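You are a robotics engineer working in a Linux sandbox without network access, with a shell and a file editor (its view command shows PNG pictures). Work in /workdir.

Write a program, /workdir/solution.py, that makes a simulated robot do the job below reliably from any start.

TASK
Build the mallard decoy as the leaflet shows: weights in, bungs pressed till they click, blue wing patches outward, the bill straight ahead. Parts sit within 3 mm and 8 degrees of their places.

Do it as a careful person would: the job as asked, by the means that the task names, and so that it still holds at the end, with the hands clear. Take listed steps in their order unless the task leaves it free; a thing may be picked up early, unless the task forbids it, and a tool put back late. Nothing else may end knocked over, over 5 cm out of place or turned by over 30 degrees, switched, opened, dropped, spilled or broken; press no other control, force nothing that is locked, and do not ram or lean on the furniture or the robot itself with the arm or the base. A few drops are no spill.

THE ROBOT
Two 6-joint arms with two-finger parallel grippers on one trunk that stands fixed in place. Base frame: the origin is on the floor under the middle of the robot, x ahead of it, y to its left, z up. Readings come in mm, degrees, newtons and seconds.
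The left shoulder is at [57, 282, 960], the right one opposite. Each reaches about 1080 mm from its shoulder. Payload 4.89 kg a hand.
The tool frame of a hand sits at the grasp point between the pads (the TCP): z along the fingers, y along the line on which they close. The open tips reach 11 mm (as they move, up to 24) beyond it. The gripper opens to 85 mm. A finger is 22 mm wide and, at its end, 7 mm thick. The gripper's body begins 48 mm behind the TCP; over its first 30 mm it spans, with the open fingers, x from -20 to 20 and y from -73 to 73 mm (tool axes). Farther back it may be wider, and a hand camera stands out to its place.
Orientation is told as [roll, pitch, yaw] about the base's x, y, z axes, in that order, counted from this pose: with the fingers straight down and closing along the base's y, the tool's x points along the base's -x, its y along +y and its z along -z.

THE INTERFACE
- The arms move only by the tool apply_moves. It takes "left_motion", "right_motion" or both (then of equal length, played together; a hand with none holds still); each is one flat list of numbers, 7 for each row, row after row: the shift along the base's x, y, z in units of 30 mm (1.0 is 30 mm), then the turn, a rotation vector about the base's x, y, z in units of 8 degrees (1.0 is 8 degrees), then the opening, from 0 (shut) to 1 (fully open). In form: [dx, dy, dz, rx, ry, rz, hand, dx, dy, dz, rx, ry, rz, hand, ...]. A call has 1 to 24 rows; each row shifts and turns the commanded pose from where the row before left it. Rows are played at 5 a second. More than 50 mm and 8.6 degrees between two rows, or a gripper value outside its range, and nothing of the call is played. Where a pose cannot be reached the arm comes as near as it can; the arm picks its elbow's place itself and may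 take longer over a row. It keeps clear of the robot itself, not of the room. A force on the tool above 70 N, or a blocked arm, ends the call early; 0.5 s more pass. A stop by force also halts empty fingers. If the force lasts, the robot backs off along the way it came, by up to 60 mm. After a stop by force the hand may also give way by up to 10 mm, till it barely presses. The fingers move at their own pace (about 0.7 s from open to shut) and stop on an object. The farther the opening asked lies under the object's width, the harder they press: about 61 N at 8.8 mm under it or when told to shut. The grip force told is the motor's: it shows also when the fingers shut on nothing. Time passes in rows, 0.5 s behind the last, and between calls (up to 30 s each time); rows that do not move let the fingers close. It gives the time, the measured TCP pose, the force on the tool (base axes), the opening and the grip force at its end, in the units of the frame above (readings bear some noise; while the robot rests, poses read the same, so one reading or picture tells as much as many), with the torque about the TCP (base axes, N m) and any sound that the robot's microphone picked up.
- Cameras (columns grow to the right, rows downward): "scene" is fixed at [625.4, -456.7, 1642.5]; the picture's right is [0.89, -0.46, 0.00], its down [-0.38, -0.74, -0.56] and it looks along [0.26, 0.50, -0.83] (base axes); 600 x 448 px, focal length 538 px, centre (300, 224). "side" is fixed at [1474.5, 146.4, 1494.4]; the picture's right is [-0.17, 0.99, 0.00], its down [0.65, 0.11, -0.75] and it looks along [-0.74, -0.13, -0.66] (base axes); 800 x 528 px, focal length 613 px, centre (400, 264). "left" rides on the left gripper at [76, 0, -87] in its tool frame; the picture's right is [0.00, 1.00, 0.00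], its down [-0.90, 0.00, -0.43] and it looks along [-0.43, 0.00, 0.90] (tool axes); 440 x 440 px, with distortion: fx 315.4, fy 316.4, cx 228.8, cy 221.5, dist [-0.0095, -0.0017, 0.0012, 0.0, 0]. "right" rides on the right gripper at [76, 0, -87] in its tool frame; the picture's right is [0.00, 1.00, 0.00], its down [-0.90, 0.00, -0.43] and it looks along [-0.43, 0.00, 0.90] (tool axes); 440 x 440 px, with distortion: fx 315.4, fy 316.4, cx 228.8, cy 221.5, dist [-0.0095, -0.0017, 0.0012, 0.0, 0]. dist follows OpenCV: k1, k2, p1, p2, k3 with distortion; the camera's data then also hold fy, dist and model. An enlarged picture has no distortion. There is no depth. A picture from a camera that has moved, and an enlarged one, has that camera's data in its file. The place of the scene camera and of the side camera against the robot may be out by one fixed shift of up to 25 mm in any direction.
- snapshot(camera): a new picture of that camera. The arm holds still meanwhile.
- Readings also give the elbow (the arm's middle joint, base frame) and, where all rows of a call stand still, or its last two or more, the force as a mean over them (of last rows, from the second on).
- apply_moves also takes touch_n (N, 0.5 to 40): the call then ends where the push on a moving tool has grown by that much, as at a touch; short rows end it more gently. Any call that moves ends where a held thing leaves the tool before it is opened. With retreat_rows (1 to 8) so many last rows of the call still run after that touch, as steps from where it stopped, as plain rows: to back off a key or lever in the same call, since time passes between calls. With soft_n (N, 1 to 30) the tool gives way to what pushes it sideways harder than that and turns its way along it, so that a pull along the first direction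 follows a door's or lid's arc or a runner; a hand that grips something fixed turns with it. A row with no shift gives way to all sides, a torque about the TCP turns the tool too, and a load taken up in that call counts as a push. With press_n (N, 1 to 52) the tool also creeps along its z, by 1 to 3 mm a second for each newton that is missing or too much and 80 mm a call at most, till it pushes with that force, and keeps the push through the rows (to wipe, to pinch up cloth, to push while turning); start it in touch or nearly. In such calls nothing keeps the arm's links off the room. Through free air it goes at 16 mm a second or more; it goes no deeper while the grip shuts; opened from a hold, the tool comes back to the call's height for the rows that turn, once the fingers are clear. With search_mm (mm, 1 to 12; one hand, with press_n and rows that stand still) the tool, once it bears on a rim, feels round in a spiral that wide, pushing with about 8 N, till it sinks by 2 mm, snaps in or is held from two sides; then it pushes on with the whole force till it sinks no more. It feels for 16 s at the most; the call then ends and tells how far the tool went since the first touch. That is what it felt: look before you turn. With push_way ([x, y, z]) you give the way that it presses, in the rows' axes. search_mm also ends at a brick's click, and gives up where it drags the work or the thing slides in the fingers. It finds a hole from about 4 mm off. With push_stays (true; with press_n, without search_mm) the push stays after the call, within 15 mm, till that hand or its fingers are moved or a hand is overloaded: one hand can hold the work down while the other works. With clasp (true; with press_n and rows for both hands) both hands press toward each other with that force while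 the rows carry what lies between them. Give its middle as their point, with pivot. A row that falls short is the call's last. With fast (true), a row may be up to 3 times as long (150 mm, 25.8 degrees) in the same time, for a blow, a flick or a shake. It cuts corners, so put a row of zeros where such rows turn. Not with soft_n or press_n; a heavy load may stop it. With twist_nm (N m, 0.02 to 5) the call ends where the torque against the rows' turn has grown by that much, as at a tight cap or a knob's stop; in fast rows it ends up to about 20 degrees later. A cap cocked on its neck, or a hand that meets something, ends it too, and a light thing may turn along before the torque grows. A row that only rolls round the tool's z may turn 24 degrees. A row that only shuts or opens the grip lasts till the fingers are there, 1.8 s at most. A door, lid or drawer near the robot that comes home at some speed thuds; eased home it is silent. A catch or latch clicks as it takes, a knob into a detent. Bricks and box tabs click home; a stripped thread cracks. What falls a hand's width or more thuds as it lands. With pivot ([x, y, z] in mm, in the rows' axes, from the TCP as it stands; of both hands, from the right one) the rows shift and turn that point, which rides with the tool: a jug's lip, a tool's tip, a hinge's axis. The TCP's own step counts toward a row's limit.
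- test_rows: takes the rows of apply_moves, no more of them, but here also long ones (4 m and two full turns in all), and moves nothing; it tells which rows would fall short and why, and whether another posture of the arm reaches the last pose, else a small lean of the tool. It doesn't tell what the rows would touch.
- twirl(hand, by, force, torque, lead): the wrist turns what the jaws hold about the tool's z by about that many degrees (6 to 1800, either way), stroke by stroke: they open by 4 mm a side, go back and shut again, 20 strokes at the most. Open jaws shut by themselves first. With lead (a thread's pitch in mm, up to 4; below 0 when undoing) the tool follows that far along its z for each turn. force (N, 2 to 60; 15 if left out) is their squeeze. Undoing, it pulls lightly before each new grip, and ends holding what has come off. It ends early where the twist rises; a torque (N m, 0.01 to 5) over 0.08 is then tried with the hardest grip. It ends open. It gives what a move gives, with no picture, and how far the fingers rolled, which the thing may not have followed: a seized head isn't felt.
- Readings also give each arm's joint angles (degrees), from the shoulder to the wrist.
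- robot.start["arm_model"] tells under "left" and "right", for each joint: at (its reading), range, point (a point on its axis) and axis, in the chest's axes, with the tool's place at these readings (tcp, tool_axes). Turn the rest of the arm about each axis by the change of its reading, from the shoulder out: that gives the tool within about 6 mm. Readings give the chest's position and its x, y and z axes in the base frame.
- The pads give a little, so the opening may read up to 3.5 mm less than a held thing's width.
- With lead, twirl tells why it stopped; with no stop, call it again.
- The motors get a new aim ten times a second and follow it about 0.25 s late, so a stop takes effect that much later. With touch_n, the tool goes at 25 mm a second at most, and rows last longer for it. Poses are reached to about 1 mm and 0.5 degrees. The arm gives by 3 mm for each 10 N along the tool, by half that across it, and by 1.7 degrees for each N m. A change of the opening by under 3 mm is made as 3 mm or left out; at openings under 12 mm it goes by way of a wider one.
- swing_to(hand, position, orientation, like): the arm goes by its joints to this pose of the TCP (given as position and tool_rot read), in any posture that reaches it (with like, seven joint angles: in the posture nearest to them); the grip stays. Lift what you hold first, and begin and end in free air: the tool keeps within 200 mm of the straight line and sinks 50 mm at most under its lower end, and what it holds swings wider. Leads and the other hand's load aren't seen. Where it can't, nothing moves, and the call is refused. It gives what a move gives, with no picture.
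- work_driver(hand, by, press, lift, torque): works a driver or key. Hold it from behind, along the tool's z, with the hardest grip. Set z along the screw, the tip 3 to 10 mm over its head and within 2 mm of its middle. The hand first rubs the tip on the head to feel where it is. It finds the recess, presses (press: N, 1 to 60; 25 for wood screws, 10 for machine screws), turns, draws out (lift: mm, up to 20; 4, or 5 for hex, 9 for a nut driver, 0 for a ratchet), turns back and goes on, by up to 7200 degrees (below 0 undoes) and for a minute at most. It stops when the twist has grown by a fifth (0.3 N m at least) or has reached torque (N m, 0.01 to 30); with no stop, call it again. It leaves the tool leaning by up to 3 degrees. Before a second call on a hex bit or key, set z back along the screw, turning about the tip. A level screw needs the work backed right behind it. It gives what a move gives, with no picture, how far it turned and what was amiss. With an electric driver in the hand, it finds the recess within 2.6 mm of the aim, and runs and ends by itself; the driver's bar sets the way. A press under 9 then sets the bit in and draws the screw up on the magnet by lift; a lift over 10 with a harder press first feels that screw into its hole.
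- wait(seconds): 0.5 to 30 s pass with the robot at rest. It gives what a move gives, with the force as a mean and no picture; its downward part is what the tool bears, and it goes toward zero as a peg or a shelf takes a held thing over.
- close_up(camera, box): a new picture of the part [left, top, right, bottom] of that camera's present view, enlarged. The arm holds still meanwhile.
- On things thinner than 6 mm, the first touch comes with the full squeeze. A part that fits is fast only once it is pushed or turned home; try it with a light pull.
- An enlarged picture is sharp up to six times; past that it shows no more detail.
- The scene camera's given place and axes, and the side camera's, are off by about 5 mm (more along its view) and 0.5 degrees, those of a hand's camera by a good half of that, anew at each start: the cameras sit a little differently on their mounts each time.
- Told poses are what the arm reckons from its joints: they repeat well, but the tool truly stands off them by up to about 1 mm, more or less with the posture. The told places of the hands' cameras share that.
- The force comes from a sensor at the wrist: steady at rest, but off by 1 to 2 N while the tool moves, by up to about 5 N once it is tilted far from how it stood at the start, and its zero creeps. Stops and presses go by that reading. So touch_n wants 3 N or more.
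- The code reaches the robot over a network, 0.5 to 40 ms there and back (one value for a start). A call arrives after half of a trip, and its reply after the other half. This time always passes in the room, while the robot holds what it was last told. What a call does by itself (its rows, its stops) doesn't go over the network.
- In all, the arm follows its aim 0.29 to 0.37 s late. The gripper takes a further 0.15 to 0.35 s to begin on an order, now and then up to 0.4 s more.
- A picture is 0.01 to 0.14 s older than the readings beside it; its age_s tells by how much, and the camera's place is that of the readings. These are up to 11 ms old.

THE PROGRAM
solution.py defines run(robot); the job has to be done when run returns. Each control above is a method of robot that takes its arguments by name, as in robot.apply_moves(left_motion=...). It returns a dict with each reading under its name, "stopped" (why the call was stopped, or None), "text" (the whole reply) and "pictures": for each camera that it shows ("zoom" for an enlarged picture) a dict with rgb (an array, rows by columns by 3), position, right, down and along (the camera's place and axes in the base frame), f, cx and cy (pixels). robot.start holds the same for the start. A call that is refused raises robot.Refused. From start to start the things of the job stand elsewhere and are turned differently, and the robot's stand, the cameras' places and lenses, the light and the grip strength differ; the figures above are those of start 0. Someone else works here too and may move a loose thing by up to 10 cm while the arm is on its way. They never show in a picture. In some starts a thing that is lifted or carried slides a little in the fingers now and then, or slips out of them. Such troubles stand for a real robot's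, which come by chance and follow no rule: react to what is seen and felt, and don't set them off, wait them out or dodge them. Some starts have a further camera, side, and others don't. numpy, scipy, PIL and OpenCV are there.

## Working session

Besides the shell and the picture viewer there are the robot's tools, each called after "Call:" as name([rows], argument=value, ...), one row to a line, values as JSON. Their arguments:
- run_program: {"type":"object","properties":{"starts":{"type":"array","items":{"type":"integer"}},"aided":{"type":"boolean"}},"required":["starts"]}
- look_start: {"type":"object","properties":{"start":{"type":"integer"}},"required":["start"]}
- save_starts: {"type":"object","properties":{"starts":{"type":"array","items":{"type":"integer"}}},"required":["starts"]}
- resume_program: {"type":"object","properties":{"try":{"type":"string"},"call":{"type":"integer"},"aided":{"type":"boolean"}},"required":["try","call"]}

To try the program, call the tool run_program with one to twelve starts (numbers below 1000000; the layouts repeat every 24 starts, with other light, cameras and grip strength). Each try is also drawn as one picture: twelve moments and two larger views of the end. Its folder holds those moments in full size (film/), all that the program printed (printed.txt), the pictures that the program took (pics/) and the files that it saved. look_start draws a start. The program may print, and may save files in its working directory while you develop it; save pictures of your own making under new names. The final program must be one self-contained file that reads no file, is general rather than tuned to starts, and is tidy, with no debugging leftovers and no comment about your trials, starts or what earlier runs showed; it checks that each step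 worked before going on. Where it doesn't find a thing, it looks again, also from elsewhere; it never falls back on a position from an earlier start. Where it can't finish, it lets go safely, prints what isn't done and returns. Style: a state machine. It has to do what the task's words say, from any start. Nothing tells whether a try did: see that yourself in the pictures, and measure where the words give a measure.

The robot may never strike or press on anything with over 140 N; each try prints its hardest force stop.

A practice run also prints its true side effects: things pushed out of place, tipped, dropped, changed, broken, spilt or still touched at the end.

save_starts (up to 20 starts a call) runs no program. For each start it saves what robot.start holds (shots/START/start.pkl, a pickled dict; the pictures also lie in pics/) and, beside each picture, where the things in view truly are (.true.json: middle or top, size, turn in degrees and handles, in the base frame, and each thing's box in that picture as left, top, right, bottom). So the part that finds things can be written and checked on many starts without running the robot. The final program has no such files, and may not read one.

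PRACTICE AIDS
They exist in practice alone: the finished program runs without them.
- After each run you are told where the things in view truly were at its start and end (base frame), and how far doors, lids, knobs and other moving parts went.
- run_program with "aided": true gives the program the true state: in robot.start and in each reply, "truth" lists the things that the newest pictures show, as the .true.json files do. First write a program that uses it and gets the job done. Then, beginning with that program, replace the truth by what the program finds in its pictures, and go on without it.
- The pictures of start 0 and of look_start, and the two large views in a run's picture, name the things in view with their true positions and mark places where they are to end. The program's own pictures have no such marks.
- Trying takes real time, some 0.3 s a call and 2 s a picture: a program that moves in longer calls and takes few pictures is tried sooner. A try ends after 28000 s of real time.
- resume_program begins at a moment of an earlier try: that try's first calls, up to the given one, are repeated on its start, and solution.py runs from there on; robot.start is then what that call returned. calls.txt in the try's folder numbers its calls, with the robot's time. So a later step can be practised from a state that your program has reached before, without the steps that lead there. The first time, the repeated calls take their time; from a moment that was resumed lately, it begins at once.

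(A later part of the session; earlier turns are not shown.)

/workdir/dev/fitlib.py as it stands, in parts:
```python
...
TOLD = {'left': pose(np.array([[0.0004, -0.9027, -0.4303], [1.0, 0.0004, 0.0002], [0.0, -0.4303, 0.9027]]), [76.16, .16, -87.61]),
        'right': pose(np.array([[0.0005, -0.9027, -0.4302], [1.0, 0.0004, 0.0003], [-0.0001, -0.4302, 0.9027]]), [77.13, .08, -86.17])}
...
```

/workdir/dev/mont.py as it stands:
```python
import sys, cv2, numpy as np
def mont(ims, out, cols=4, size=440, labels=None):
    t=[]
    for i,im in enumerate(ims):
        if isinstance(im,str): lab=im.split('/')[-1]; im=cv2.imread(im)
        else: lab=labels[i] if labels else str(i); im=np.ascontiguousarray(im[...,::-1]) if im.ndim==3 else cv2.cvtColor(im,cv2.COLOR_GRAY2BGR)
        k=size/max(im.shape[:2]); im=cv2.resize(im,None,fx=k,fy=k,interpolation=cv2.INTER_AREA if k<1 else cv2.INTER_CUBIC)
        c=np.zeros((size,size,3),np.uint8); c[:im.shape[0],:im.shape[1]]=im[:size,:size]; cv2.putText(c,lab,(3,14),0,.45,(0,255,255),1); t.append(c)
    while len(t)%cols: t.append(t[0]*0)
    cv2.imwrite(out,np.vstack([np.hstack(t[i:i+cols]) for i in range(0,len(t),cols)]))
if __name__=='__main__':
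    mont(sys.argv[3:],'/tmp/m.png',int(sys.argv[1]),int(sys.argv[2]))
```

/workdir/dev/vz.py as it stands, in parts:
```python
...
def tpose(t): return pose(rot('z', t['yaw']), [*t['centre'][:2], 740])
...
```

View /tmp/m.png

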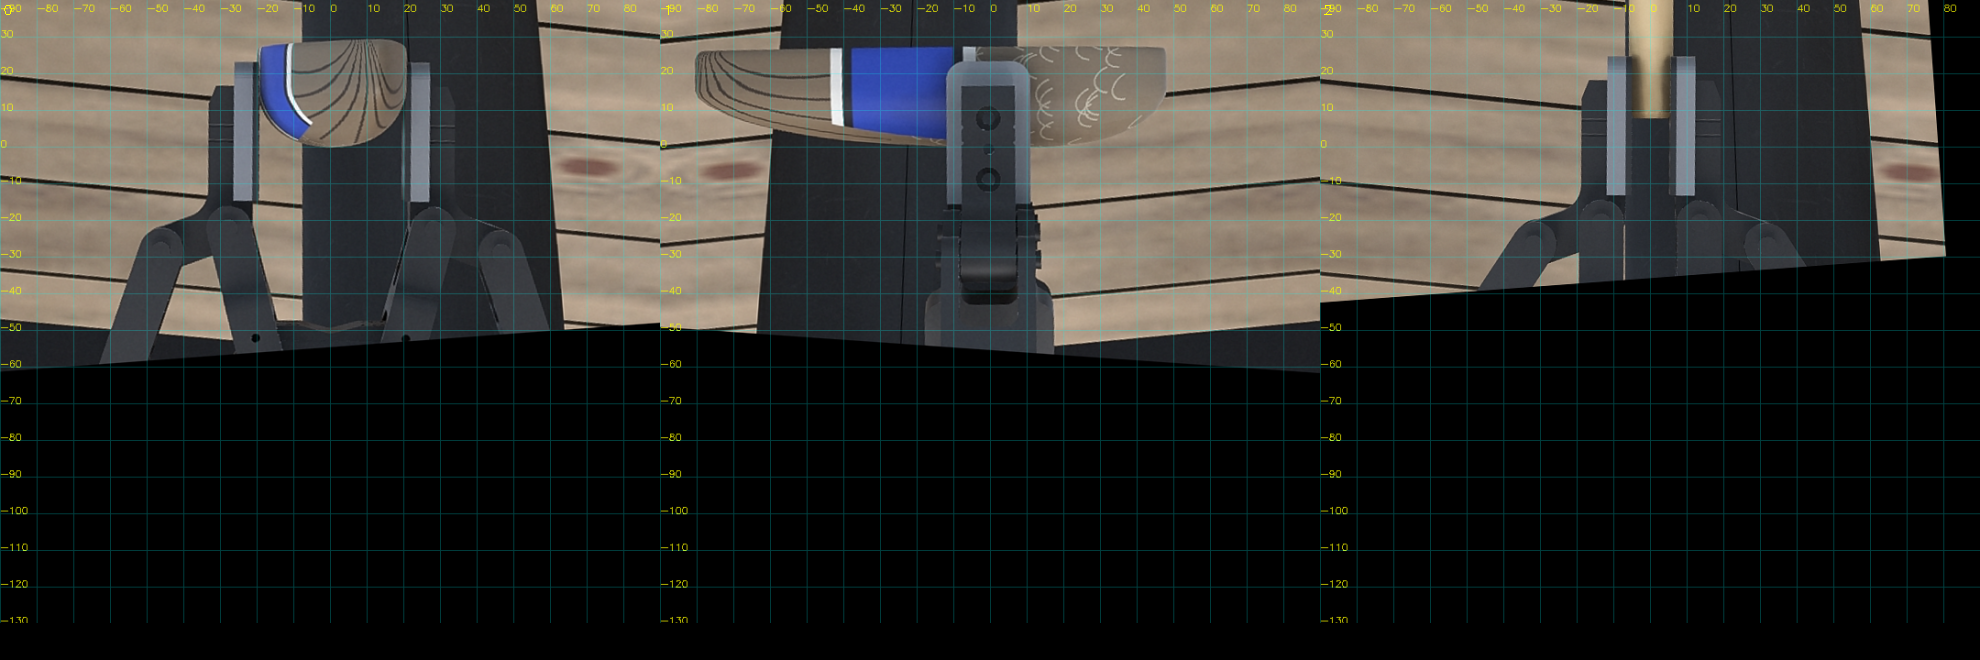

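```bash
mkdir -p /workdir/src; cd /workdir/src; cat > 01_geometry.py <<'E'
"""Builds the mallard decoy.

A state machine takes the parts in the leaflet's order.  Things are found by their colours and
measured by fitting their outlines to the pictures of the hand cameras.  Every grasp is chosen so
that the arm reaches both the part and its seat without touching anything else.

Lengths are in mm, angles in degrees, forces in N; poses are 4 x 4 matrices.
"""
from collections import Counter
from dataclasses import dataclass
from functools import lru_cache

import cv2
import numpy as np
from numpy.linalg import inv, norm
from numpy.polynomial.polynomial import polyval
from scipy.interpolate import CubicSpline
from scipy.spatial import ConvexHull
from scipy.spatial.transform import Rotation


# ---------------------------------------------------------------------------------- poses

def pose(rotation, position=(0, 0, 0)):
    result = np.eye(4)
    result[:3, :3], result[:3, 3] = rotation, position
    return result


def shift(x=0.0, y=0.0, z=0.0):
    return pose(np.eye(3), (x, y, z))


def turn(x=0.0, y=0.0, z=0.0):
    """Turns about x, then about y, then about z."""
    return pose(Rotation.from_euler("xyz", (x, y, z), degrees=True).as_matrix())


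def twist(values):
    """The pose for a shift and a rotation vector."""
    return pose(Rotation.from_rotvec(values[3:], degrees=True).as_matrix(), values[:3])


def untwist(frame):
    return np.r_[frame[:3, 3], Rotation.from_matrix(frame[:3, :3]).as_rotvec(degrees=True)]


def moved(frame, points):
    """Points in a frame, or in each of a stack of frames, as seen from outside."""
    offset = frame[:3, 3] if frame.ndim == 2 else frame[..., None, :3, 3]
    return np.asarray(points, float) @ np.swapaxes(frame[..., :3, :3], -1, -2) + offset


def mean_pose(frames):
    frames = np.array(frames)
    return pose(Rotation.from_matrix(frames[:, :3, :3]).mean().as_matrix(), frames[:, :3, 3].mean(0))


def apart(a, b):
    """The distance and the angle between two poses."""
    step = untwist(inv(a) @ b)
    return norm(step[:3]), norm(step[3:])


def unit(vectors):
    return vectors / (norm(vectors, axis=-1, keepdims=True) + 1e-12)


def vectors(x, y, z):
    return np.stack(np.broadcast_arrays(x, y, z), -1).astype(float)


FINGERS_DOWN = turn(y=180)
E
cat > 02_shapes.py <<'E'


# ---------------------------------------------------------------------------------- shapes
# A solid is a nearly convex stack of rings: an array of (rings, points in a ring, 3).

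def smooth(rows, times=3):
    steps = np.arange((len(rows) - 1) * times + 1) / times
    return CubicSpline(np.arange(len(rows)), rows)(steps)


def around(count):
    angles = np.arange(count) * 2 * np.pi / count
    return np.cos(angles), np.sin(angles)


def loft(rows, count=64, power=1.0):
    """Level ellipses, each given as (z, front x, back x, half width)."""
    z, front, back, half = np.transpose(rows)[..., None]
    cos, sin = (np.sign(v) * np.abs(v) ** power for v in around(count))
    return vectors((front + back) / 2 + (front - back) / 2 * cos, half * sin, z)


def lathe(profile, x=0.0, y=0.0, count=40):
    """Level circles, each given as (radius, z)."""
    return loft([(z, r, -r, r) for r, z in profile], count) + (x, y, 0)


def rod(radius, length, chamfer):
    return lathe([(radius - chamfer, 0), (radius, chamfer), (radius, length - chamfer),
                  (radius - chamfer, length)])


def prism(rows):
    """Level rectangles, each given as (z, least x, most x, least y, most y)."""
    return np.array([[(x0, y0, z), (x1, y0, z), (x1, y1, z), (x0, y1, z)]
                     for z, x0, x1, y0, y1 in rows], float)


def closed(ring):
    return np.r_[ring, ring[:1]]


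def circle(radius, z, x=0.0, y=0.0):
    return closed(lathe([(radius, z)], x, y)[0])


def facets(solid):
    """The four corners of each facet, the two lids included."""
    lids = solid[[0, -1]].mean(1, keepdims=True) + 0 * solid[:1]
    rings = np.r_[lids[:1], solid, lids[1:]]
    beside = np.roll(rings, -1, 1)
    return np.stack([rings[:-1], beside[:-1], beside[1:], rings[1:]])


def outward(corners):
    normals = unit(np.cross(corners[2] - corners[0], corners[3] - corners[1]))
    middles = corners.mean(0)
    return normals * np.sign(np.sum(normals * (middles - middles.mean((0, 1)))))


def bounding_planes(solid):
    planes = ConvexHull(solid.reshape(-1, 3), qhull_options="QJ").equations
    return planes[np.unique(np.round(planes[:, :3] * 12), axis=0, return_index=True)[1]]


def screened(planes, eye, points, slack):
    """Which points a convex solid, shrunk by the slack, hides from the eye."""
    rates = (points - eye) @ planes[:, :3].T
    cuts = -(planes[:, :3] @ eye + planes[:, 3] + slack) / np.where(rates == 0, 1e-12, rates)
    enters = np.where(rates < 0, cuts, 0).max(1)
    return enters < np.minimum(np.where(rates >= 0, cuts, 1).min(1), 1)


def skin(solid, spacing):
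    """Evenly spread points on a solid, with their normals."""
    corners = facets(solid)
    points, normals = [], []
    for (a, b, c, d), normal in zip(corners.swapaxes(0, 1), outward(corners)):
        across, along = (int(max(norm(p, axis=1).max(), norm(q, axis=1).max()) / spacing * 1.5) + 2
                         for p, q in ((b - a, c - d), (d - a, c - b)))
        u = np.linspace(0, 1, across)[:, None, None, None]
        v = np.linspace(0, 1, along)[:, None, None]
        spread = (a + (b - a) * u) * (1 - v) + (d + (c - d) * u) * v
        points.append(spread.reshape(-1, 3))
        normals.append((normal + 0 * spread).reshape(-1, 3))
    points, normals = np.concatenate(points), np.concatenate(normals)
    keep = np.unique(np.round(points / spacing), axis=0, return_index=True)[1]
    return points[keep], normals[keep]


class Shape:
    """Solids with the creases and paint borders that show on them."""

    def __init__(self, solids, lines=(), paint=None, slack=0.15, spacing=2.0):
        self.solids, self.lines, self.slack = solids, list(lines), slack
        self.hulls = [bounding_planes(solid) for solid in solids]
        self.facets = [(corners.mean(0), outward(corners)) for corners in map(facets, solids)]
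        skins = [skin(solid, spacing) for solid in solids]
        self.points, self.normals = (np.concatenate(each) for each in zip(*skins))
        self.colours = paint(*self.points.T) if paint else None
        self.middle = (self.points.min(0) + self.points.max(0)) / 2
        self.radius = norm(self.points - self.middle, axis=1).max()

    def hides(self, eye, points, slack):
        return np.any([screened(hull, eye, points, slack) for hull in self.hulls], 0)

    def edges(self, eye, spacing):
        """Points on the outlines and lines that the eye sees, with their directions."""
        starts, ends, owners = [], [], []
        for index, (solid, (middles, normals)) in enumerate(zip(self.solids, self.facets)):
            facing = np.sum(normals * (eye - middles), -1) > 0
            rim = facing[1:] != facing[:-1]
            rib = (facing != np.roll(facing, 1, 1))[1:-1]
            starts += [solid[rim], solid[:-1][rib]]
            ends += [np.roll(solid, -1, 1)[rim], solid[1:][rib]]
            owners += [index] * (rim.sum() + rib.sum())
        for line in self.lines:
            starts.append(line[:-1])
            ends.append(line[1:])
            owners += [-1] * (len(line) - 1)
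        starts = np.concatenate(starts)
        steps = np.concatenate(ends) - starts
        lengths = norm(np.cross(steps, unit(starts - eye)), axis=1) + 1e-9
        total = np.cumsum(lengths)
        marks = np.arange(spacing / 2, total[-1], spacing)
        which = np.searchsorted(total, marks)
        points = starts[which] + steps[which] * (1 - (total[which] - marks) / lengths[which])[:, None]
        seen = np.ones(len(points), bool)
        for index, hull in enumerate(self.hulls):
            seen &= (np.array(owners)[which] == index) | ~screened(hull, eye, points, self.slack)
        return points[seen], steps[which][seen]


# Each part has its origin on its underside, in the socket or the axis that locates it, and its x
# toward the decoy's front.  The body has its origin on the table under its middle.

DECK = 60.9
BORES = ((15, 31), (15, -31))
WING_PEGS = ((-35, 27), (-35, -27))
NECK_X, TAIL_X = 87, -95
WHITE, BLACK, GREY, RED, GREEN, YELLOW, BLUE, BROWN, DARK_BROWN, PALE_WOOD, OAK = range(11)


def plain(colour):
    return lambda x, y, z: np.full(len(x), colour)


def body_shape():
    rows = [(0.9, 117.5, 59.75), (8.9, 130.3, 64.85), (18.9, 137.95, 68.65), (30.9, 140.2, 69.8),
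            (42.9, 137.4, 68.85), (53.9, 128.75, 64.75), (DECK, 118.55, 58.75)]
    hull = loft([(z, 0.2 + a, 0.2 - a, b) for z, a, b in smooth(rows)], 72, 0.85)
    hull[..., 1] *= 1 + 0.0439 * hull[..., 0] / 140
    pegs = [lathe([(4, DECK), (4, DECK + 7.05), (3.25, DECK + 7.8)], *at, 20) for at in WING_PEGS]
    pegs.append(prism([(DECK + z, TAIL_X - h, TAIL_X + h, -h, h)
                       for z, h in ((0, 5.55), (9.2, 5.55), (10.2, 4.55))]))
    lines = [circle(9.3, DECK, *at) for at in BORES] + [circle(6.2, DECK, NECK_X)]
    lines += [vectors([-40, 50], y, DECK) for y in (48.77, -48.77)]
    for x, bow, half in ((-86.06, -2.65, 33), (-75.95, -2.81, 38), (56.46, 2.83, 46)):
        y = np.linspace(-half, half, 13)
        lines.append(vectors(x + bow * (y / 49) ** 2, y, DECK))

    def paint(x, y, z):
        return np.select([z > DECK + 1, x > 58, x < -87, x < -77, np.abs(y) > 49],
                         [PALE_WOOD, RED, BLACK, WHITE, WHITE], DARK_BROWN)

    return Shape([hull] + pegs, lines, paint, slack=0.3, spacing=3)


def wing_shape(side):
    """The left wing for side 1, the right one for side -1."""
    cos, sin = around(64)
    x = 65 * cos
    y = polyval(cos, (-0.63, 4.07, -4.32, 1.0)) + sin * polyval(cos, (18.96, 8.16, 1.5, 0.85, -2.29))
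    dome = [(8.85, 1, 1, 0), (14.2, 0.971, 0.965, 0.57), (19.6, 0.842, 0.839, 4.15),
            (23.53, 0.646, 0.63, 9.24), (25.86, 0.419, 0.408, 14.2), (26.75, 0.229, 0.1, 13.2)]
    z, length, width, ahead = np.r_[[(0, 0.989, 0.983, 0)], smooth(dome, 2)].T[..., None]
    solid = vectors(x * length + ahead - 26.92, y * width - 0.33, z)

    def patch_border(at):
        return 10.8 + 0.094 * at

    def bar(at):
        """A line across the patch, from the wing's foot to the patch's upper border."""
        cut = np.array([(at, np.interp(at, ring[32::-1, 0], ring[32::-1, 1]), ring[0, 2])
                        for ring in solid])
        top = np.interp(-patch_border(at), -cut[1:, 1], cut[1:, 2])
        return np.r_[cut[cut[:, 2] < top], [(at, patch_border(at), top)]]

    lines = [bar(at) for at in (-53.11, -49.84, -17.35, -13.86)]
    lines.append(np.array([bar(at)[-1] for at in np.linspace(-53.11, -13.86, 7)]))

    def paint(x, y, z):
        outside = (y * side < patch_border(x)) | (x < -53.1) | (x > -13.9)
        return np.select([outside, (x < -49.8) | (x > -17.4)], [BROWN, WHITE], BLUE)

    return Shape([solid * (1, side, 1)], [line * (1, side, 1) for line in lines], paint, slack=0.6)


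def tail_shape():
    rows = [(0, 17.45, -17.55, 24), (6, 17.35, -20.2, 24.95), (12, 17.55, -28.35, 24.45),
            (18, 15.2, -39, 21.95), (23, 6.6, -45.35, 17.7), (27, -3.55, -51.65, 12.45),
            (29.5, -21.85, -52.8, 8.15), (31, -45.1, -53, 3.25)]
    angles = np.linspace(-np.pi / 2, np.pi / 2, 25)
    cos, sin = np.cos(angles), np.sin(angles)
    border = vectors(-34.94 + 2 * cos ** 2, 14.26 * sin, 22.18 + 9 * cos)
    return Shape([loft(smooth(rows))], [border], lambda x, y, z: np.where(x < -34, WHITE, BLACK), 0.9)


def head_shape():
    skull = [(10, 13.5, -15.1, 15.05), (17, 23.3, -17.6, 17.85), (25, 34.2, -21.4, 21.4),
             (33, 40.2, -22.9, 22.2), (42, 40.4, -22.9, 21.3), (51, 35.2, -20.95, 17.95),
             (58, 25.85, -15.85, 12.95), (62, 16.4, -8.35, 7), (63.7, 7.6, 0.1, 0.3)]
    bill = [(36, 34.15, 11.25, 10.45), (47, 30.85, 11.1, 8.05), (58, 26.6, 11.5, 5),
            (68, 24.35, 11.75, 3.85), (75, 23.2, 11.2, 3.3), (80, 22.5, 7.95, 3.1),
            (82.25, 22.15, 4.4, 2.1), (82.95, 22.1, 1.65, 0.65)]
    x, z, wide, high = smooth(bill).T[..., None]
    cos, sin = around(32)
    eye = [(3.46 * np.cos(a), 45.93 + 3.46 * np.sin(a)) for a in np.radians([-80, -40, 0, 40, 80])]
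    solids = [loft(smooth(skull)), lathe([(19.5, 0), (18.1, 9.7), (17, 22)]),
              vectors(x, wide * cos, z + high * sin), lathe(eye, 20, 17.7, 12), lathe(eye, 20, -17.7, 12)]
    return Shape(solids, (), lambda x, y, z: np.where(x > 41, YELLOW, GREEN), 0.3)


def weight_shape():
    return Shape([rod(8.8, 30, 1.15)], [circle(7.6, 30), circle(7.6, 0)], plain(GREY), spacing=1.5)


def bung_shape():
    solids = [lathe([(12, 9), (12, 17.5), (10.5, 19)]), lathe([(8, 0), (9.1, 1.15), (9.1, 10)])]
    return Shape(solids, [circle(10.5, 19), circle(12, 17.5)], plain(PALE_WOOD), spacing=1.5)


def dowel_shape():
    lines = [circle(4.6, 50), circle(6, 48.6), circle(4.6, 0), circle(6, 1.4)]
    return Shape([rod(6, 50, 1.4)], lines, plain(PALE_WOOD), spacing=1.5)


def ring_shape():
    lines = [circle(radius, z) for radius in (19.5, 7.4) for z in (0, 9)] + [circle(20.5, 8)]
    return Shape([rod(20.5, 9, 1)], lines, lambda x, y, z: np.where(np.hypot(x, y) > 7, WHITE, DARK_BROWN))


def block_shape():
    solid = prism([(z, -30, 30, -30, 30) for z in (0, 20)])
    return Shape([solid], [closed(solid[1])], plain(OAK))


def finger_tip(opening):
    """How far the finger tips reach beyond the TCP."""
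    shut = 1 - opening / 85
    return np.sqrt(57.15 ** 2 - (opening / 2 - 5.34) ** 2) - 31.99 - 0.51 * shut + 0.12 * shut ** 2


def pad_outline(opening):
    """The x and z of a finger pad's rim, from one upper corner round the tip to the other."""
    arc = np.radians(np.linspace(0, 90, 7))
    half = np.r_[[(10.98, -37.46)], np.c_[6.08 + 4.9 * np.cos(arc), 4.9 * np.sin(arc) - 4.9]]
    return np.r_[half, half[::-1] * (-1, 1)] + (0, finger_tip(opening))


def pads_shape(opening):
    """The edges of the finger pads that face the hand's camera, in the tool frame."""
    x, z = pad_outline(opening).T
    inner = opening / 2 + 0.14 - 0.17 * (1 - opening / 85)
    first = 3 if opening > 20 else 9
    lines = [vectors(x[first:], inner, z[first:]), vectors(x[3], [inner, inner + 6.62], z[3]),
             vectors(x[0], [inner + 1.56, inner + 6.62], z[0]), vectors(-x[0], [inner, inner + 3], z[0])]
    lines += [vectors(x[0], inner + depth, [z[0], z.max() - 4]) for depth in (1.56, 6.62)]
    palm = prism([(depth, -5, 5, -5, 5) for depth in (-200, -190)])
    return Shape([palm], [line * (1, side, 1) for line in lines for side in (1, -1)], spacing=10)


@lru_cache(maxsize=None)
def hand_shape(opening, sweep=0):
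    """The gripper in its tool frame, with the room that the fingers need to open by the sweep."""
    inner, outer, tip = opening / 2, (opening + sweep) / 2, finger_tip(opening)
    x, z = pad_outline(opening).T
    finger = [np.array([vectors(x, y, z) for y in (inner, outer + 6.7)]),
              prism([(depth, -7.5, 7.5, inner + 6, outer + 13.5) for depth in (tip - 41, tip - 6)]),
              prism([(tip - 38, -14, 14, inner, outer + 14), (tip - 44, -14, 14, inner - 1, outer + 32),
                     (-72, -20, 20, 8, 73), (-110, -20, 20, 8, 73)])]
    palm = [prism([(-48, -20, 20, -35, 35), (-78, -20, 20, -40, 40)]),
            lathe([(42, -78), (45, -200)], count=12),
            prism([(depth, -68, -38, -25, 25) for depth in (-88, -152)]),
            np.array([vectors([58, 94, 110, 74], y, [-94, -77, -111, -129]) for y in (-20, 20)])]
    return Shape([solid * (1, side, 1) for solid in finger for side in (1, -1)] + palm, spacing=5)
E
cat > /tmp/a.py <<'E'
import time; t=time.time()
exec(open('/workdir/src/01_geometry.py').read()+open('/workdir/src/02_shapes.py').read())
for f in (body_shape,lambda:wing_shape(1),tail_shape,head_shape,weight_shape,bung_shape,dowel_shape,ring_shape,block_shape,lambda:pads_shape(40),lambda:hand_shape(40,16)):
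    s=f(); print(len(s.points),[len(h) for h in s.hulls],s.middle.round(1),round(s.radius),len(s.edges(np.array([50,60,200.]),1.5)[0]),round(time.time()-t,2))
P=wing_shape(1).solids[0][1]
t=np.linspace(0,1,20)[:,None,None]; from scipy.interpolate import CubicSpline
P=CubicSpline(np.arange(65),closed(P),bc_type='periodic')(np.arange(0,64,.02))
for a in range(-4,10):
    Q=moved(turn(z=-a),P); i,j=Q[:,1].argmax(),Q[:,1].argmin(); print(a,(Q[i,1]-Q[j,1]).round(2),P[i].round(1),P[j].round(1))
E
python3 /tmp/a.py
```

```text
11721 [980, 42, 42, 10] [ 0.2  0.  36. ] 140 843 1.1
3617 [352] [-26.9  -0.   13.4] 66 245 1.14
2143 [704] [-17.6   0.   15.5] 38 157 1.17
5139 [987, 42, 349, 50, 50] [29.9  0.  31.8] 59 202 1.21
978 [114] [ 0.  0. 15.] 17 79 1.22
1220 [78, 82] [0.  0.  9.5] 14 145 1.23
1122 [114] [ 0.  0. 25.] 25 102 1.24
986 [114] [0.  0.  4.5] 21 278 1.24
3002 [6] [ 0.  0. 10.] 44 316 1.26
2 [6] [  -2.5   -2.5 -195. ] 6 123 1.26
5444 [18, 18, 6, 6, 13, 13, 6, 14, 6, 6] [ 21.    0.  -88.5] 130 661 1.29
-4 42.47 [ 5.  20.4  8.8] [-31.4 -19.6   8.8]
-3 41.99 [ 3.5 20.5  8.8] [-21.7 -20.2   8.8]
-2 41.65 [ 1.9 20.6  8.8] [-15.4 -20.5   8.8]
-1 41.42 [ 0.3 20.6  8.8] [-10.8 -20.6   8.8]
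0 41.28 [-1.3 20.6  8.8] [ -7.1 -20.7   8.8]
1 41.22 [-3.1 20.6  8.8] [ -4.1 -20.6   8.8]
2 41.22 [-5.  20.6  8.8] [ -1.3 -20.6   8.8]
3 41.3 [-7.1 20.5  8.8] [  1.  -20.5   8.8]
4 41.43 [-9.2 20.3  8.8] [  3.  -20.3   8.8]
5 41.62 [-11.5  20.2   8.8] [  5.  -20.2   8.8]
6 41.88 [-13.9  19.9   8.8] [  6.7 -20.    8.8]
7 42.19 [-16.4  19.6   8.8] [  8.3 -19.8   8.8]
8 42.57 [-19.2  19.3   8.8] [  9.8 -19.6   8.8]
9 43.0 [-21.9  18.9   8.8] [ 11.2 -19.4   8.8]
```

```bash
cd /workdir/src; python3 - <<'E'
s=open('02_shapes.py').read()
a=s.index("    palm = [prism([(-48")
s=s[:a]+'''    palm = [prism([(-48, -20, 20, -35, 35), (-78, -20, 20, -40, 40)]),
            lathe([(42, -78), (45, -200)], count=12),
            prism([(depth, -68, -38, -25, 25) for depth in (-88, -152)])]
    return Shape([solid * (1, side, 1) for solid in finger for side in (1, -1)] + palm, spacing=5)


CAMERA_HOUSING = Shape([np.array([vectors([58, 94, 110, 74], y, [-94, -77, -111, -129])
                                  for y in (-20, 20)])], spacing=5)
'''
open('02_shapes.py','w').write(s)
E
cat > 03_vision.py <<'E'


# ---------------------------------------------------------------------------------- measuring

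NOMINAL_MOUNT = pose([[0, -0.9027, -0.4303], [1, 0, 0], [0, -0.4303, 0.9027]], (76.5, 0, -87))
DRAWS = np.random.default_rng(0).normal(size=(4000, 6)) * np.linspace(0, 1.3, 4000)[:, None] ** 0.3


class View:
    """An undistorted picture from a hand's camera, and what of the robot is in its way."""

    def __init__(self, picture, camera, in_the_way=()):
        self.image = cv2.GaussianBlur(picture["rgb"].astype(np.float32), (0, 0), 0.5)
        self.focal = picture["f"]
        self.centre = np.array([picture["cx"], picture["cy"]]) - 0.5
        self.camera, self.eye, self.in_the_way = camera, camera[:3, 3], list(in_the_way)

    def pixels(self, points):
        local = (points - self.eye) @ self.camera[:3, :3]
        return local[..., :2] / np.maximum(local[..., 2:], 1) * self.focal + self.centre

    def frames(self, points, border=3):
        pixels = self.pixels(points)
        return np.all((pixels > border) & (pixels < np.array(self.image.shape[1::-1]) - 1 - border), -1)

    def shows(self, points, others=()):
        """Which points lie in the picture and are hidden neither by the robot nor by the others."""
        shown = self.frames(points)
        for shape, where in self.in_the_way + list(others):
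            back = inv(where)
            eye, local = moved(back, self.eye), moved(back, points)
            near = shown & (norm(np.cross(shape.middle - eye, unit(local - eye)), axis=1) < shape.radius + 2)
            if near.any():
                shown[near] = ~shape.hides(eye, local[near], slack=-0.8)
        return shown

    def read(self, image, points):
        """An image's values at the points, which come as rows by columns."""
        pixels = self.pixels(points).astype(np.float32)
        return cv2.remap(image, pixels[..., 0], pixels[..., 1], cv2.INTER_LINEAR,
                         borderMode=cv2.BORDER_REPLICATE)


class Scan:
    """The edges that a view shows across the outline expected of a shape."""

    def __init__(self, view, shape, where, pivot, reach, others):
        self.pixel = norm(moved(where, shape.middle) - view.eye) / view.focal
        spacing = max(min(shape.radius / 40, 2.5), 2 * self.pixel)
        points, directions = shape.edges(moved(inv(where), view.eye), spacing)
        points, directions = moved(where, points), directions @ where[:3, :3].T
        shown = view.shows(points, others)
        self.points, rays = points[shown], unit(points[shown] - view.eye)
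        across = unit(np.cross(rays, directions[shown]))
        lever = np.radians(np.cross(self.points - pivot[:3, 3], across))
        self.rates = np.c_[across @ pivot[:3, :3], lever @ pivot[:3, :3]]
        self.step = self.pixel / 2
        self.half = int(reach / self.step) + 6
        if not shown.any():
            return
        offsets = np.arange(-self.half - 2, self.half + 3)[:, None] * self.step
        lines = self.points[:, None] + across[:, None] * offsets
        along = np.cross(across, rays)[:, None] * self.pixel
        colours = sum(view.read(view.image, lines + k * along) for k in (-1.3, 0, 1.3)) / 3
        self.slope = norm(colours[:, 4:] - colours[:, :-4], axis=2)
        peaks = (self.slope >= np.roll(self.slope, 1, 1)) & (self.slope > np.roll(self.slope, -1, 1))
        peaks[:, [0, -1]] = False
        self.strength = np.maximum(self.slope - 0.7 * cv2.blur(self.slope, (13, 1)), 0) * peaks

    def votes(self, steps, blur):
        """How much of the outline would lie on edges after each of the small steps."""
        width = max(blur / self.step, 1)
        spread = cv2.GaussianBlur(np.minimum(self.strength / 10, 1) ** 2, (int(width * 5) | 1, 1), width)
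        spread = np.minimum(spread * width * 2.5, 1)
        spread -= 0.5 * spread.mean(1, keepdims=True)
        spread[:, [0, -1]] = 0
        columns = np.clip(np.rint(self.rates @ steps.T / self.step) + self.half, 0, 2 * self.half)
        return np.take_along_axis(spread, columns.astype(int), 1).sum(0)

    def nearest(self, blur):
        """For each point the offset to its likeliest edge, and the trust in that edge."""
        offsets = np.arange(-self.half, self.half + 1) * self.step
        liking = np.sqrt(self.strength) * np.exp(-0.5 * (offsets / max(blur, self.pixel)) ** 2)
        rows, best = np.arange(len(liking)), np.clip(liking.argmax(1), 1, 2 * self.half - 1)
        before, at, after = (self.slope[rows, best + k] for k in (-1, 0, 1))
        fraction = np.clip(0.5 * (before - after) / np.minimum(before - 2 * at + after, -1e-6), -1, 1)
        return offsets[best] + fraction * self.step, np.minimum(self.strength[rows, best] / 10, 1) ** 2


@dataclass
class Fit:
    """A measured pose, the share of the visible outline that lies on edges, and its length."""
    pose: np.ndarray
    support: float = 0.0
    count: int = 0


def fit_outline(sights, guess, doubt, pivot=None, others=()):
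    """Fits a pose to (view, shape) pairs.

    The doubt tells how far the guess may be off along and about the axes of the pivot; those of the
    base, placed in the guess's origin, if there is none.
    """
    pivot = shift(*guess[:3, 3]) if pivot is None else pivot
    doubt = np.asarray(doubt, float) + 1e-3
    span = max(doubt[:3].max(), np.radians(doubt[3:].max()) * min(sights[0][1].radius, 80) * 0.7)
    change = np.zeros(6)

    def placed():
        return pivot @ twist(change) @ inv(pivot) @ guess

    def scans(reach):
        about = pivot @ shift(*change[:3])
        made = [Scan(view, shape, placed(), about, reach, others) for view, shape in sights]
        return [scan for scan in made if len(scan.points)]

    share = 1.0
    while share * span > 0.5:
        steps, found = DRAWS * doubt * share, scans(3 * share * span)
        if not found:
            return Fit(guess)
        votes = sum(scan.votes(steps, max(share * span / 5, 0.25)) for scan in found)
        votes /= sum(len(scan.points) for scan in found)
        change += steps[np.argmax(votes - 0.006 * np.sum(((change + steps) / doubt) ** 2, 1))]
        share *= 0.45
    for blur in (0.8, 0.5, 0.35):
        found = scans(2.5 * blur)
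        if not found:
            return Fit(guess)
        rates = np.concatenate([scan.rates for scan in found])
        offsets, trust = np.concatenate([scan.nearest(blur) for scan in found], 1)
        pixel = np.concatenate([np.full(len(scan.points), scan.pixel) for scan in found])
        noise, step = np.maximum(0.35 * blur, 0.4 * pixel), np.zeros(6)
        for _ in range(6):
            weights = trust / (1 + ((offsets - rates @ step) / noise) ** 2) ** 2 / (2.5 * noise) ** 2
            step = np.linalg.solve(rates.T @ (rates * weights[:, None]) + np.diag(doubt ** -2),
                                   rates.T @ (weights * offsets) - change / doubt ** 2)
        change += step
    on_edge = (trust > 0.15) & (np.abs(offsets - rates @ step) < np.maximum(0.3, 0.8 * pixel))
    return Fit(placed(), on_edge.mean(), len(on_edge))
E
cat > /workdir/dev/lib.py <<'E'
import glob,pickle,time,sys
for _f in sorted(glob.glob('/workdir/src/0[1-8]*.py')): exec(compile(open(_f).read(),_f,'exec'))
sys.path.insert(0,'/workdir/dev')
from mont import mont
np.set_printoptions(precision=2,suppress=True,linewidth=200)
def overlay(view,shape,where,others=(),k=2,im=None):
    if im is None: im=cv2.resize(np.clip(view.image,0,255).astype(np.uint8),None,fx=k,fy=k,interpolation=cv2.INTER_CUBIC)
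    sc=Scan(view,shape,where,where,1,others)
    if len(sc.points):
        o,t=sc.nearest(.35)
        for u,a,b in zip(view.pixels(sc.points),o,t):
            cv2.circle(im,tuple((((u+.5)*k-.5)*16).astype(int).tolist()),22,(0,255,0) if b>.15 and abs(a)<max(.3,.8*sc.pixel) else (255,0,0),-1,cv2.LINE_AA,4)
    return im
E
cat > /tmp/a.py <<'E'
exec(open('/workdir/dev/lib.py').read())
M9=pickle.load(open('/workdir/dev/m9.res','rb')); E2=pickle.load(open('/workdir/runs/005_start9/e2.pkl','rb')); E3=pickle.load(open('/workdir/runs/006_start9/e3.pkl','rb'))
import fitlib
for h in ('left','right'):
    F=[s for s in E3 if s['tag']=='finger' and s['cam']==h]; t=time.time()
    f=fit_outline([(View(s,fitlib.TOLD[h]),pads_shape(s['w'][h])) for s in F],np.eye(4),[2.5]*3+[.25]*3,pivot=fitlib.TOLD[h])
    M=inv(f.pose)@fitlib.TOLD[h]; print(h,f.support,f.count,untwist(inv(M9['9',h])@M),untwist(M@inv(M9['9',h])),time.time()-t)
SH={'left wing':(wing_shape(1),(26.92,.33,0)),'right wing':(wing_shape(-1),(26.92,-.33,0)),'decoy head':(head_shape(),(-30,0,0)),'decoy tail':(tail_shape(),(17.6,0,0)),'wooden bung':(bung_shape(),(0,0,0)),'neck dowel':(dowel_shape(),(0,0,6))}
ims=[]
for n,(sh,o) in SH.items():
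    pre=[s for s in E2 if s['tag']==n+' pre'][0]; h=pre['cam']; held=[s for s in E2 if s['tag']==n+' held'][0]
    t=min([t for t in pre['truth'] if t['name']==n],key=lambda t:norm(np.array(t['centre'])-held['tcp'][h][:3,3]))
    P=fitlib.tpose(t)@shift(*o); G0=inv(held['tcp'][h])@P
    for tag in ('pre','held','lifted','after'):
        s=[s for s in E2 if s['tag']==n+' '+tag][0]; T=s['tcp'][h]
        v=View(s,T@M9['9',h],[(hand_shape(round(s['w'][h])),T)]); t0=time.time()
        if tag=='pre':
            f=fit_outline([(v,sh)],P@twist([2,-3,0,0,0,3]),[3,3,.5,0,0,3]); G=inv(held['tcp'][h])@f.pose
        else:
            f=fit_outline([(v,sh)],T@G0@twist([2,0,1,0,3,0]),[3,1,3,1,4,2],pivot=T); G=inv(T)@f.pose
        print(n,tag,round(f.support,2),f.count,untwist(inv(G0)@G),round(time.time()-t0,2))
        if tag in('pre','lifted'): ims.append(overlay(v,sh,f.pose))
mont(ims,'/tmp/m.png',4,480)
E
python3 /tmp/a.py
```

```text
left 1.0 1939 [-0.03  0.03 -0.01  0.02  0.01 -0.  ] [ 0.   -0.    0.   -0.01  0.02 -0.01] 0.6262116432189941
right 0.9836773883821411 2083 [-0.5   0.02 -0.01  0.02  0.14 -0.26] [ 0.02 -0.09  0.01 -0.01  0.02 -0.3 ] 0.6452600955963135
left wing pre 0.72 205 [-0.57  0.43  0.2  -0.    0.    0.33] 0.04
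left wing held 0.85 150 [-0.58  0.34  0.58  0.36  0.47  0.04] 0.04
left wing lifted 0.82 151 [-0.6   0.36  0.29  0.19 -0.6   0.  ] 0.04
left wing after 0.84 146 [-0.75  0.4   0.37  0.52  0.37 -0.21] 0.04
right wing pre 0.85 205 [2.45 0.11 0.33 0.   0.   0.26] 0.04
right wing held 0.79 145 [ 1.86 -0.65  0.59 -0.19 -0.19 -0.47] 0.04
right wing lifted 0.92 144 [ 1.64 -0.59  0.32 -0.27 -0.16 -0.25] 0.04
right wing after 0.81 144 [ 1.8  -0.52  0.57 -0.12 -0.24 -0.3 ] 0.04
decoy head pre 0.84 184 [ 0.19  0.64 -0.44 -0.    0.    0.56] 0.06
decoy head held 0.77 179 [-0.38 -0.43  0.53  0.05  1.41  0.34] 0.06
decoy head lifted 0.87 179 [-0.75 -0.68  1.19 -0.07  2.84  0.45] 0.06
decoy head after 0.82 179 [-0.59 -0.71 -0.08  0.11  2.3   0.58] 0.06
decoy tail pre 0.99 189 [-0.23  0.06  0.03 -0.    0.   -0.21] 0.04
decoy tail held 0.97 198 [-0.66  0.01 -0.41 -0.05  0.41 -0.09] 0.05
decoy tail lifted 0.97 197 [-0.64  0.02 -0.38 -0.06  0.4  -0.05] 0.05
decoy tail after 0.96 200 [-0.84 -0.03 -0.64 -0.06  0.73 -0.11] 0.06
wooden bung pre 0.7 169 [ 0.02  0.61 -0.1  -0.   -0.    2.98] 0.04
wooden bung held 0.78 219 [-0.08 -0.22  0.46 -0.64 -0.04 -0.11] 0.05
wooden bung lifted 0.81 218 [ 0.45 -0.19 -0.49 -0.27  0.24 -0.14] 0.05
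wooden bung after 0.83 215 [ 1.05 -0.44 -1.79 -0.39  0.9  -0.15] 0.04
neck dowel pre 0.5 111 [ 1.68 -0.08  0.02 -0.    0.    3.  ] 0.03
neck dowel held 0.38 118 [0.05 4.8  1.38 3.42 4.29 0.2 ] 0.03
neck dowel lifted 0.45 127 [ 0.95  0.08  0.47  0.92  3.66 -0.  ] 0.03
neck dowel after 0.51 128 [ 0.74 -0.09  0.98 -0.11  3.56 -0.01] 0.03
```

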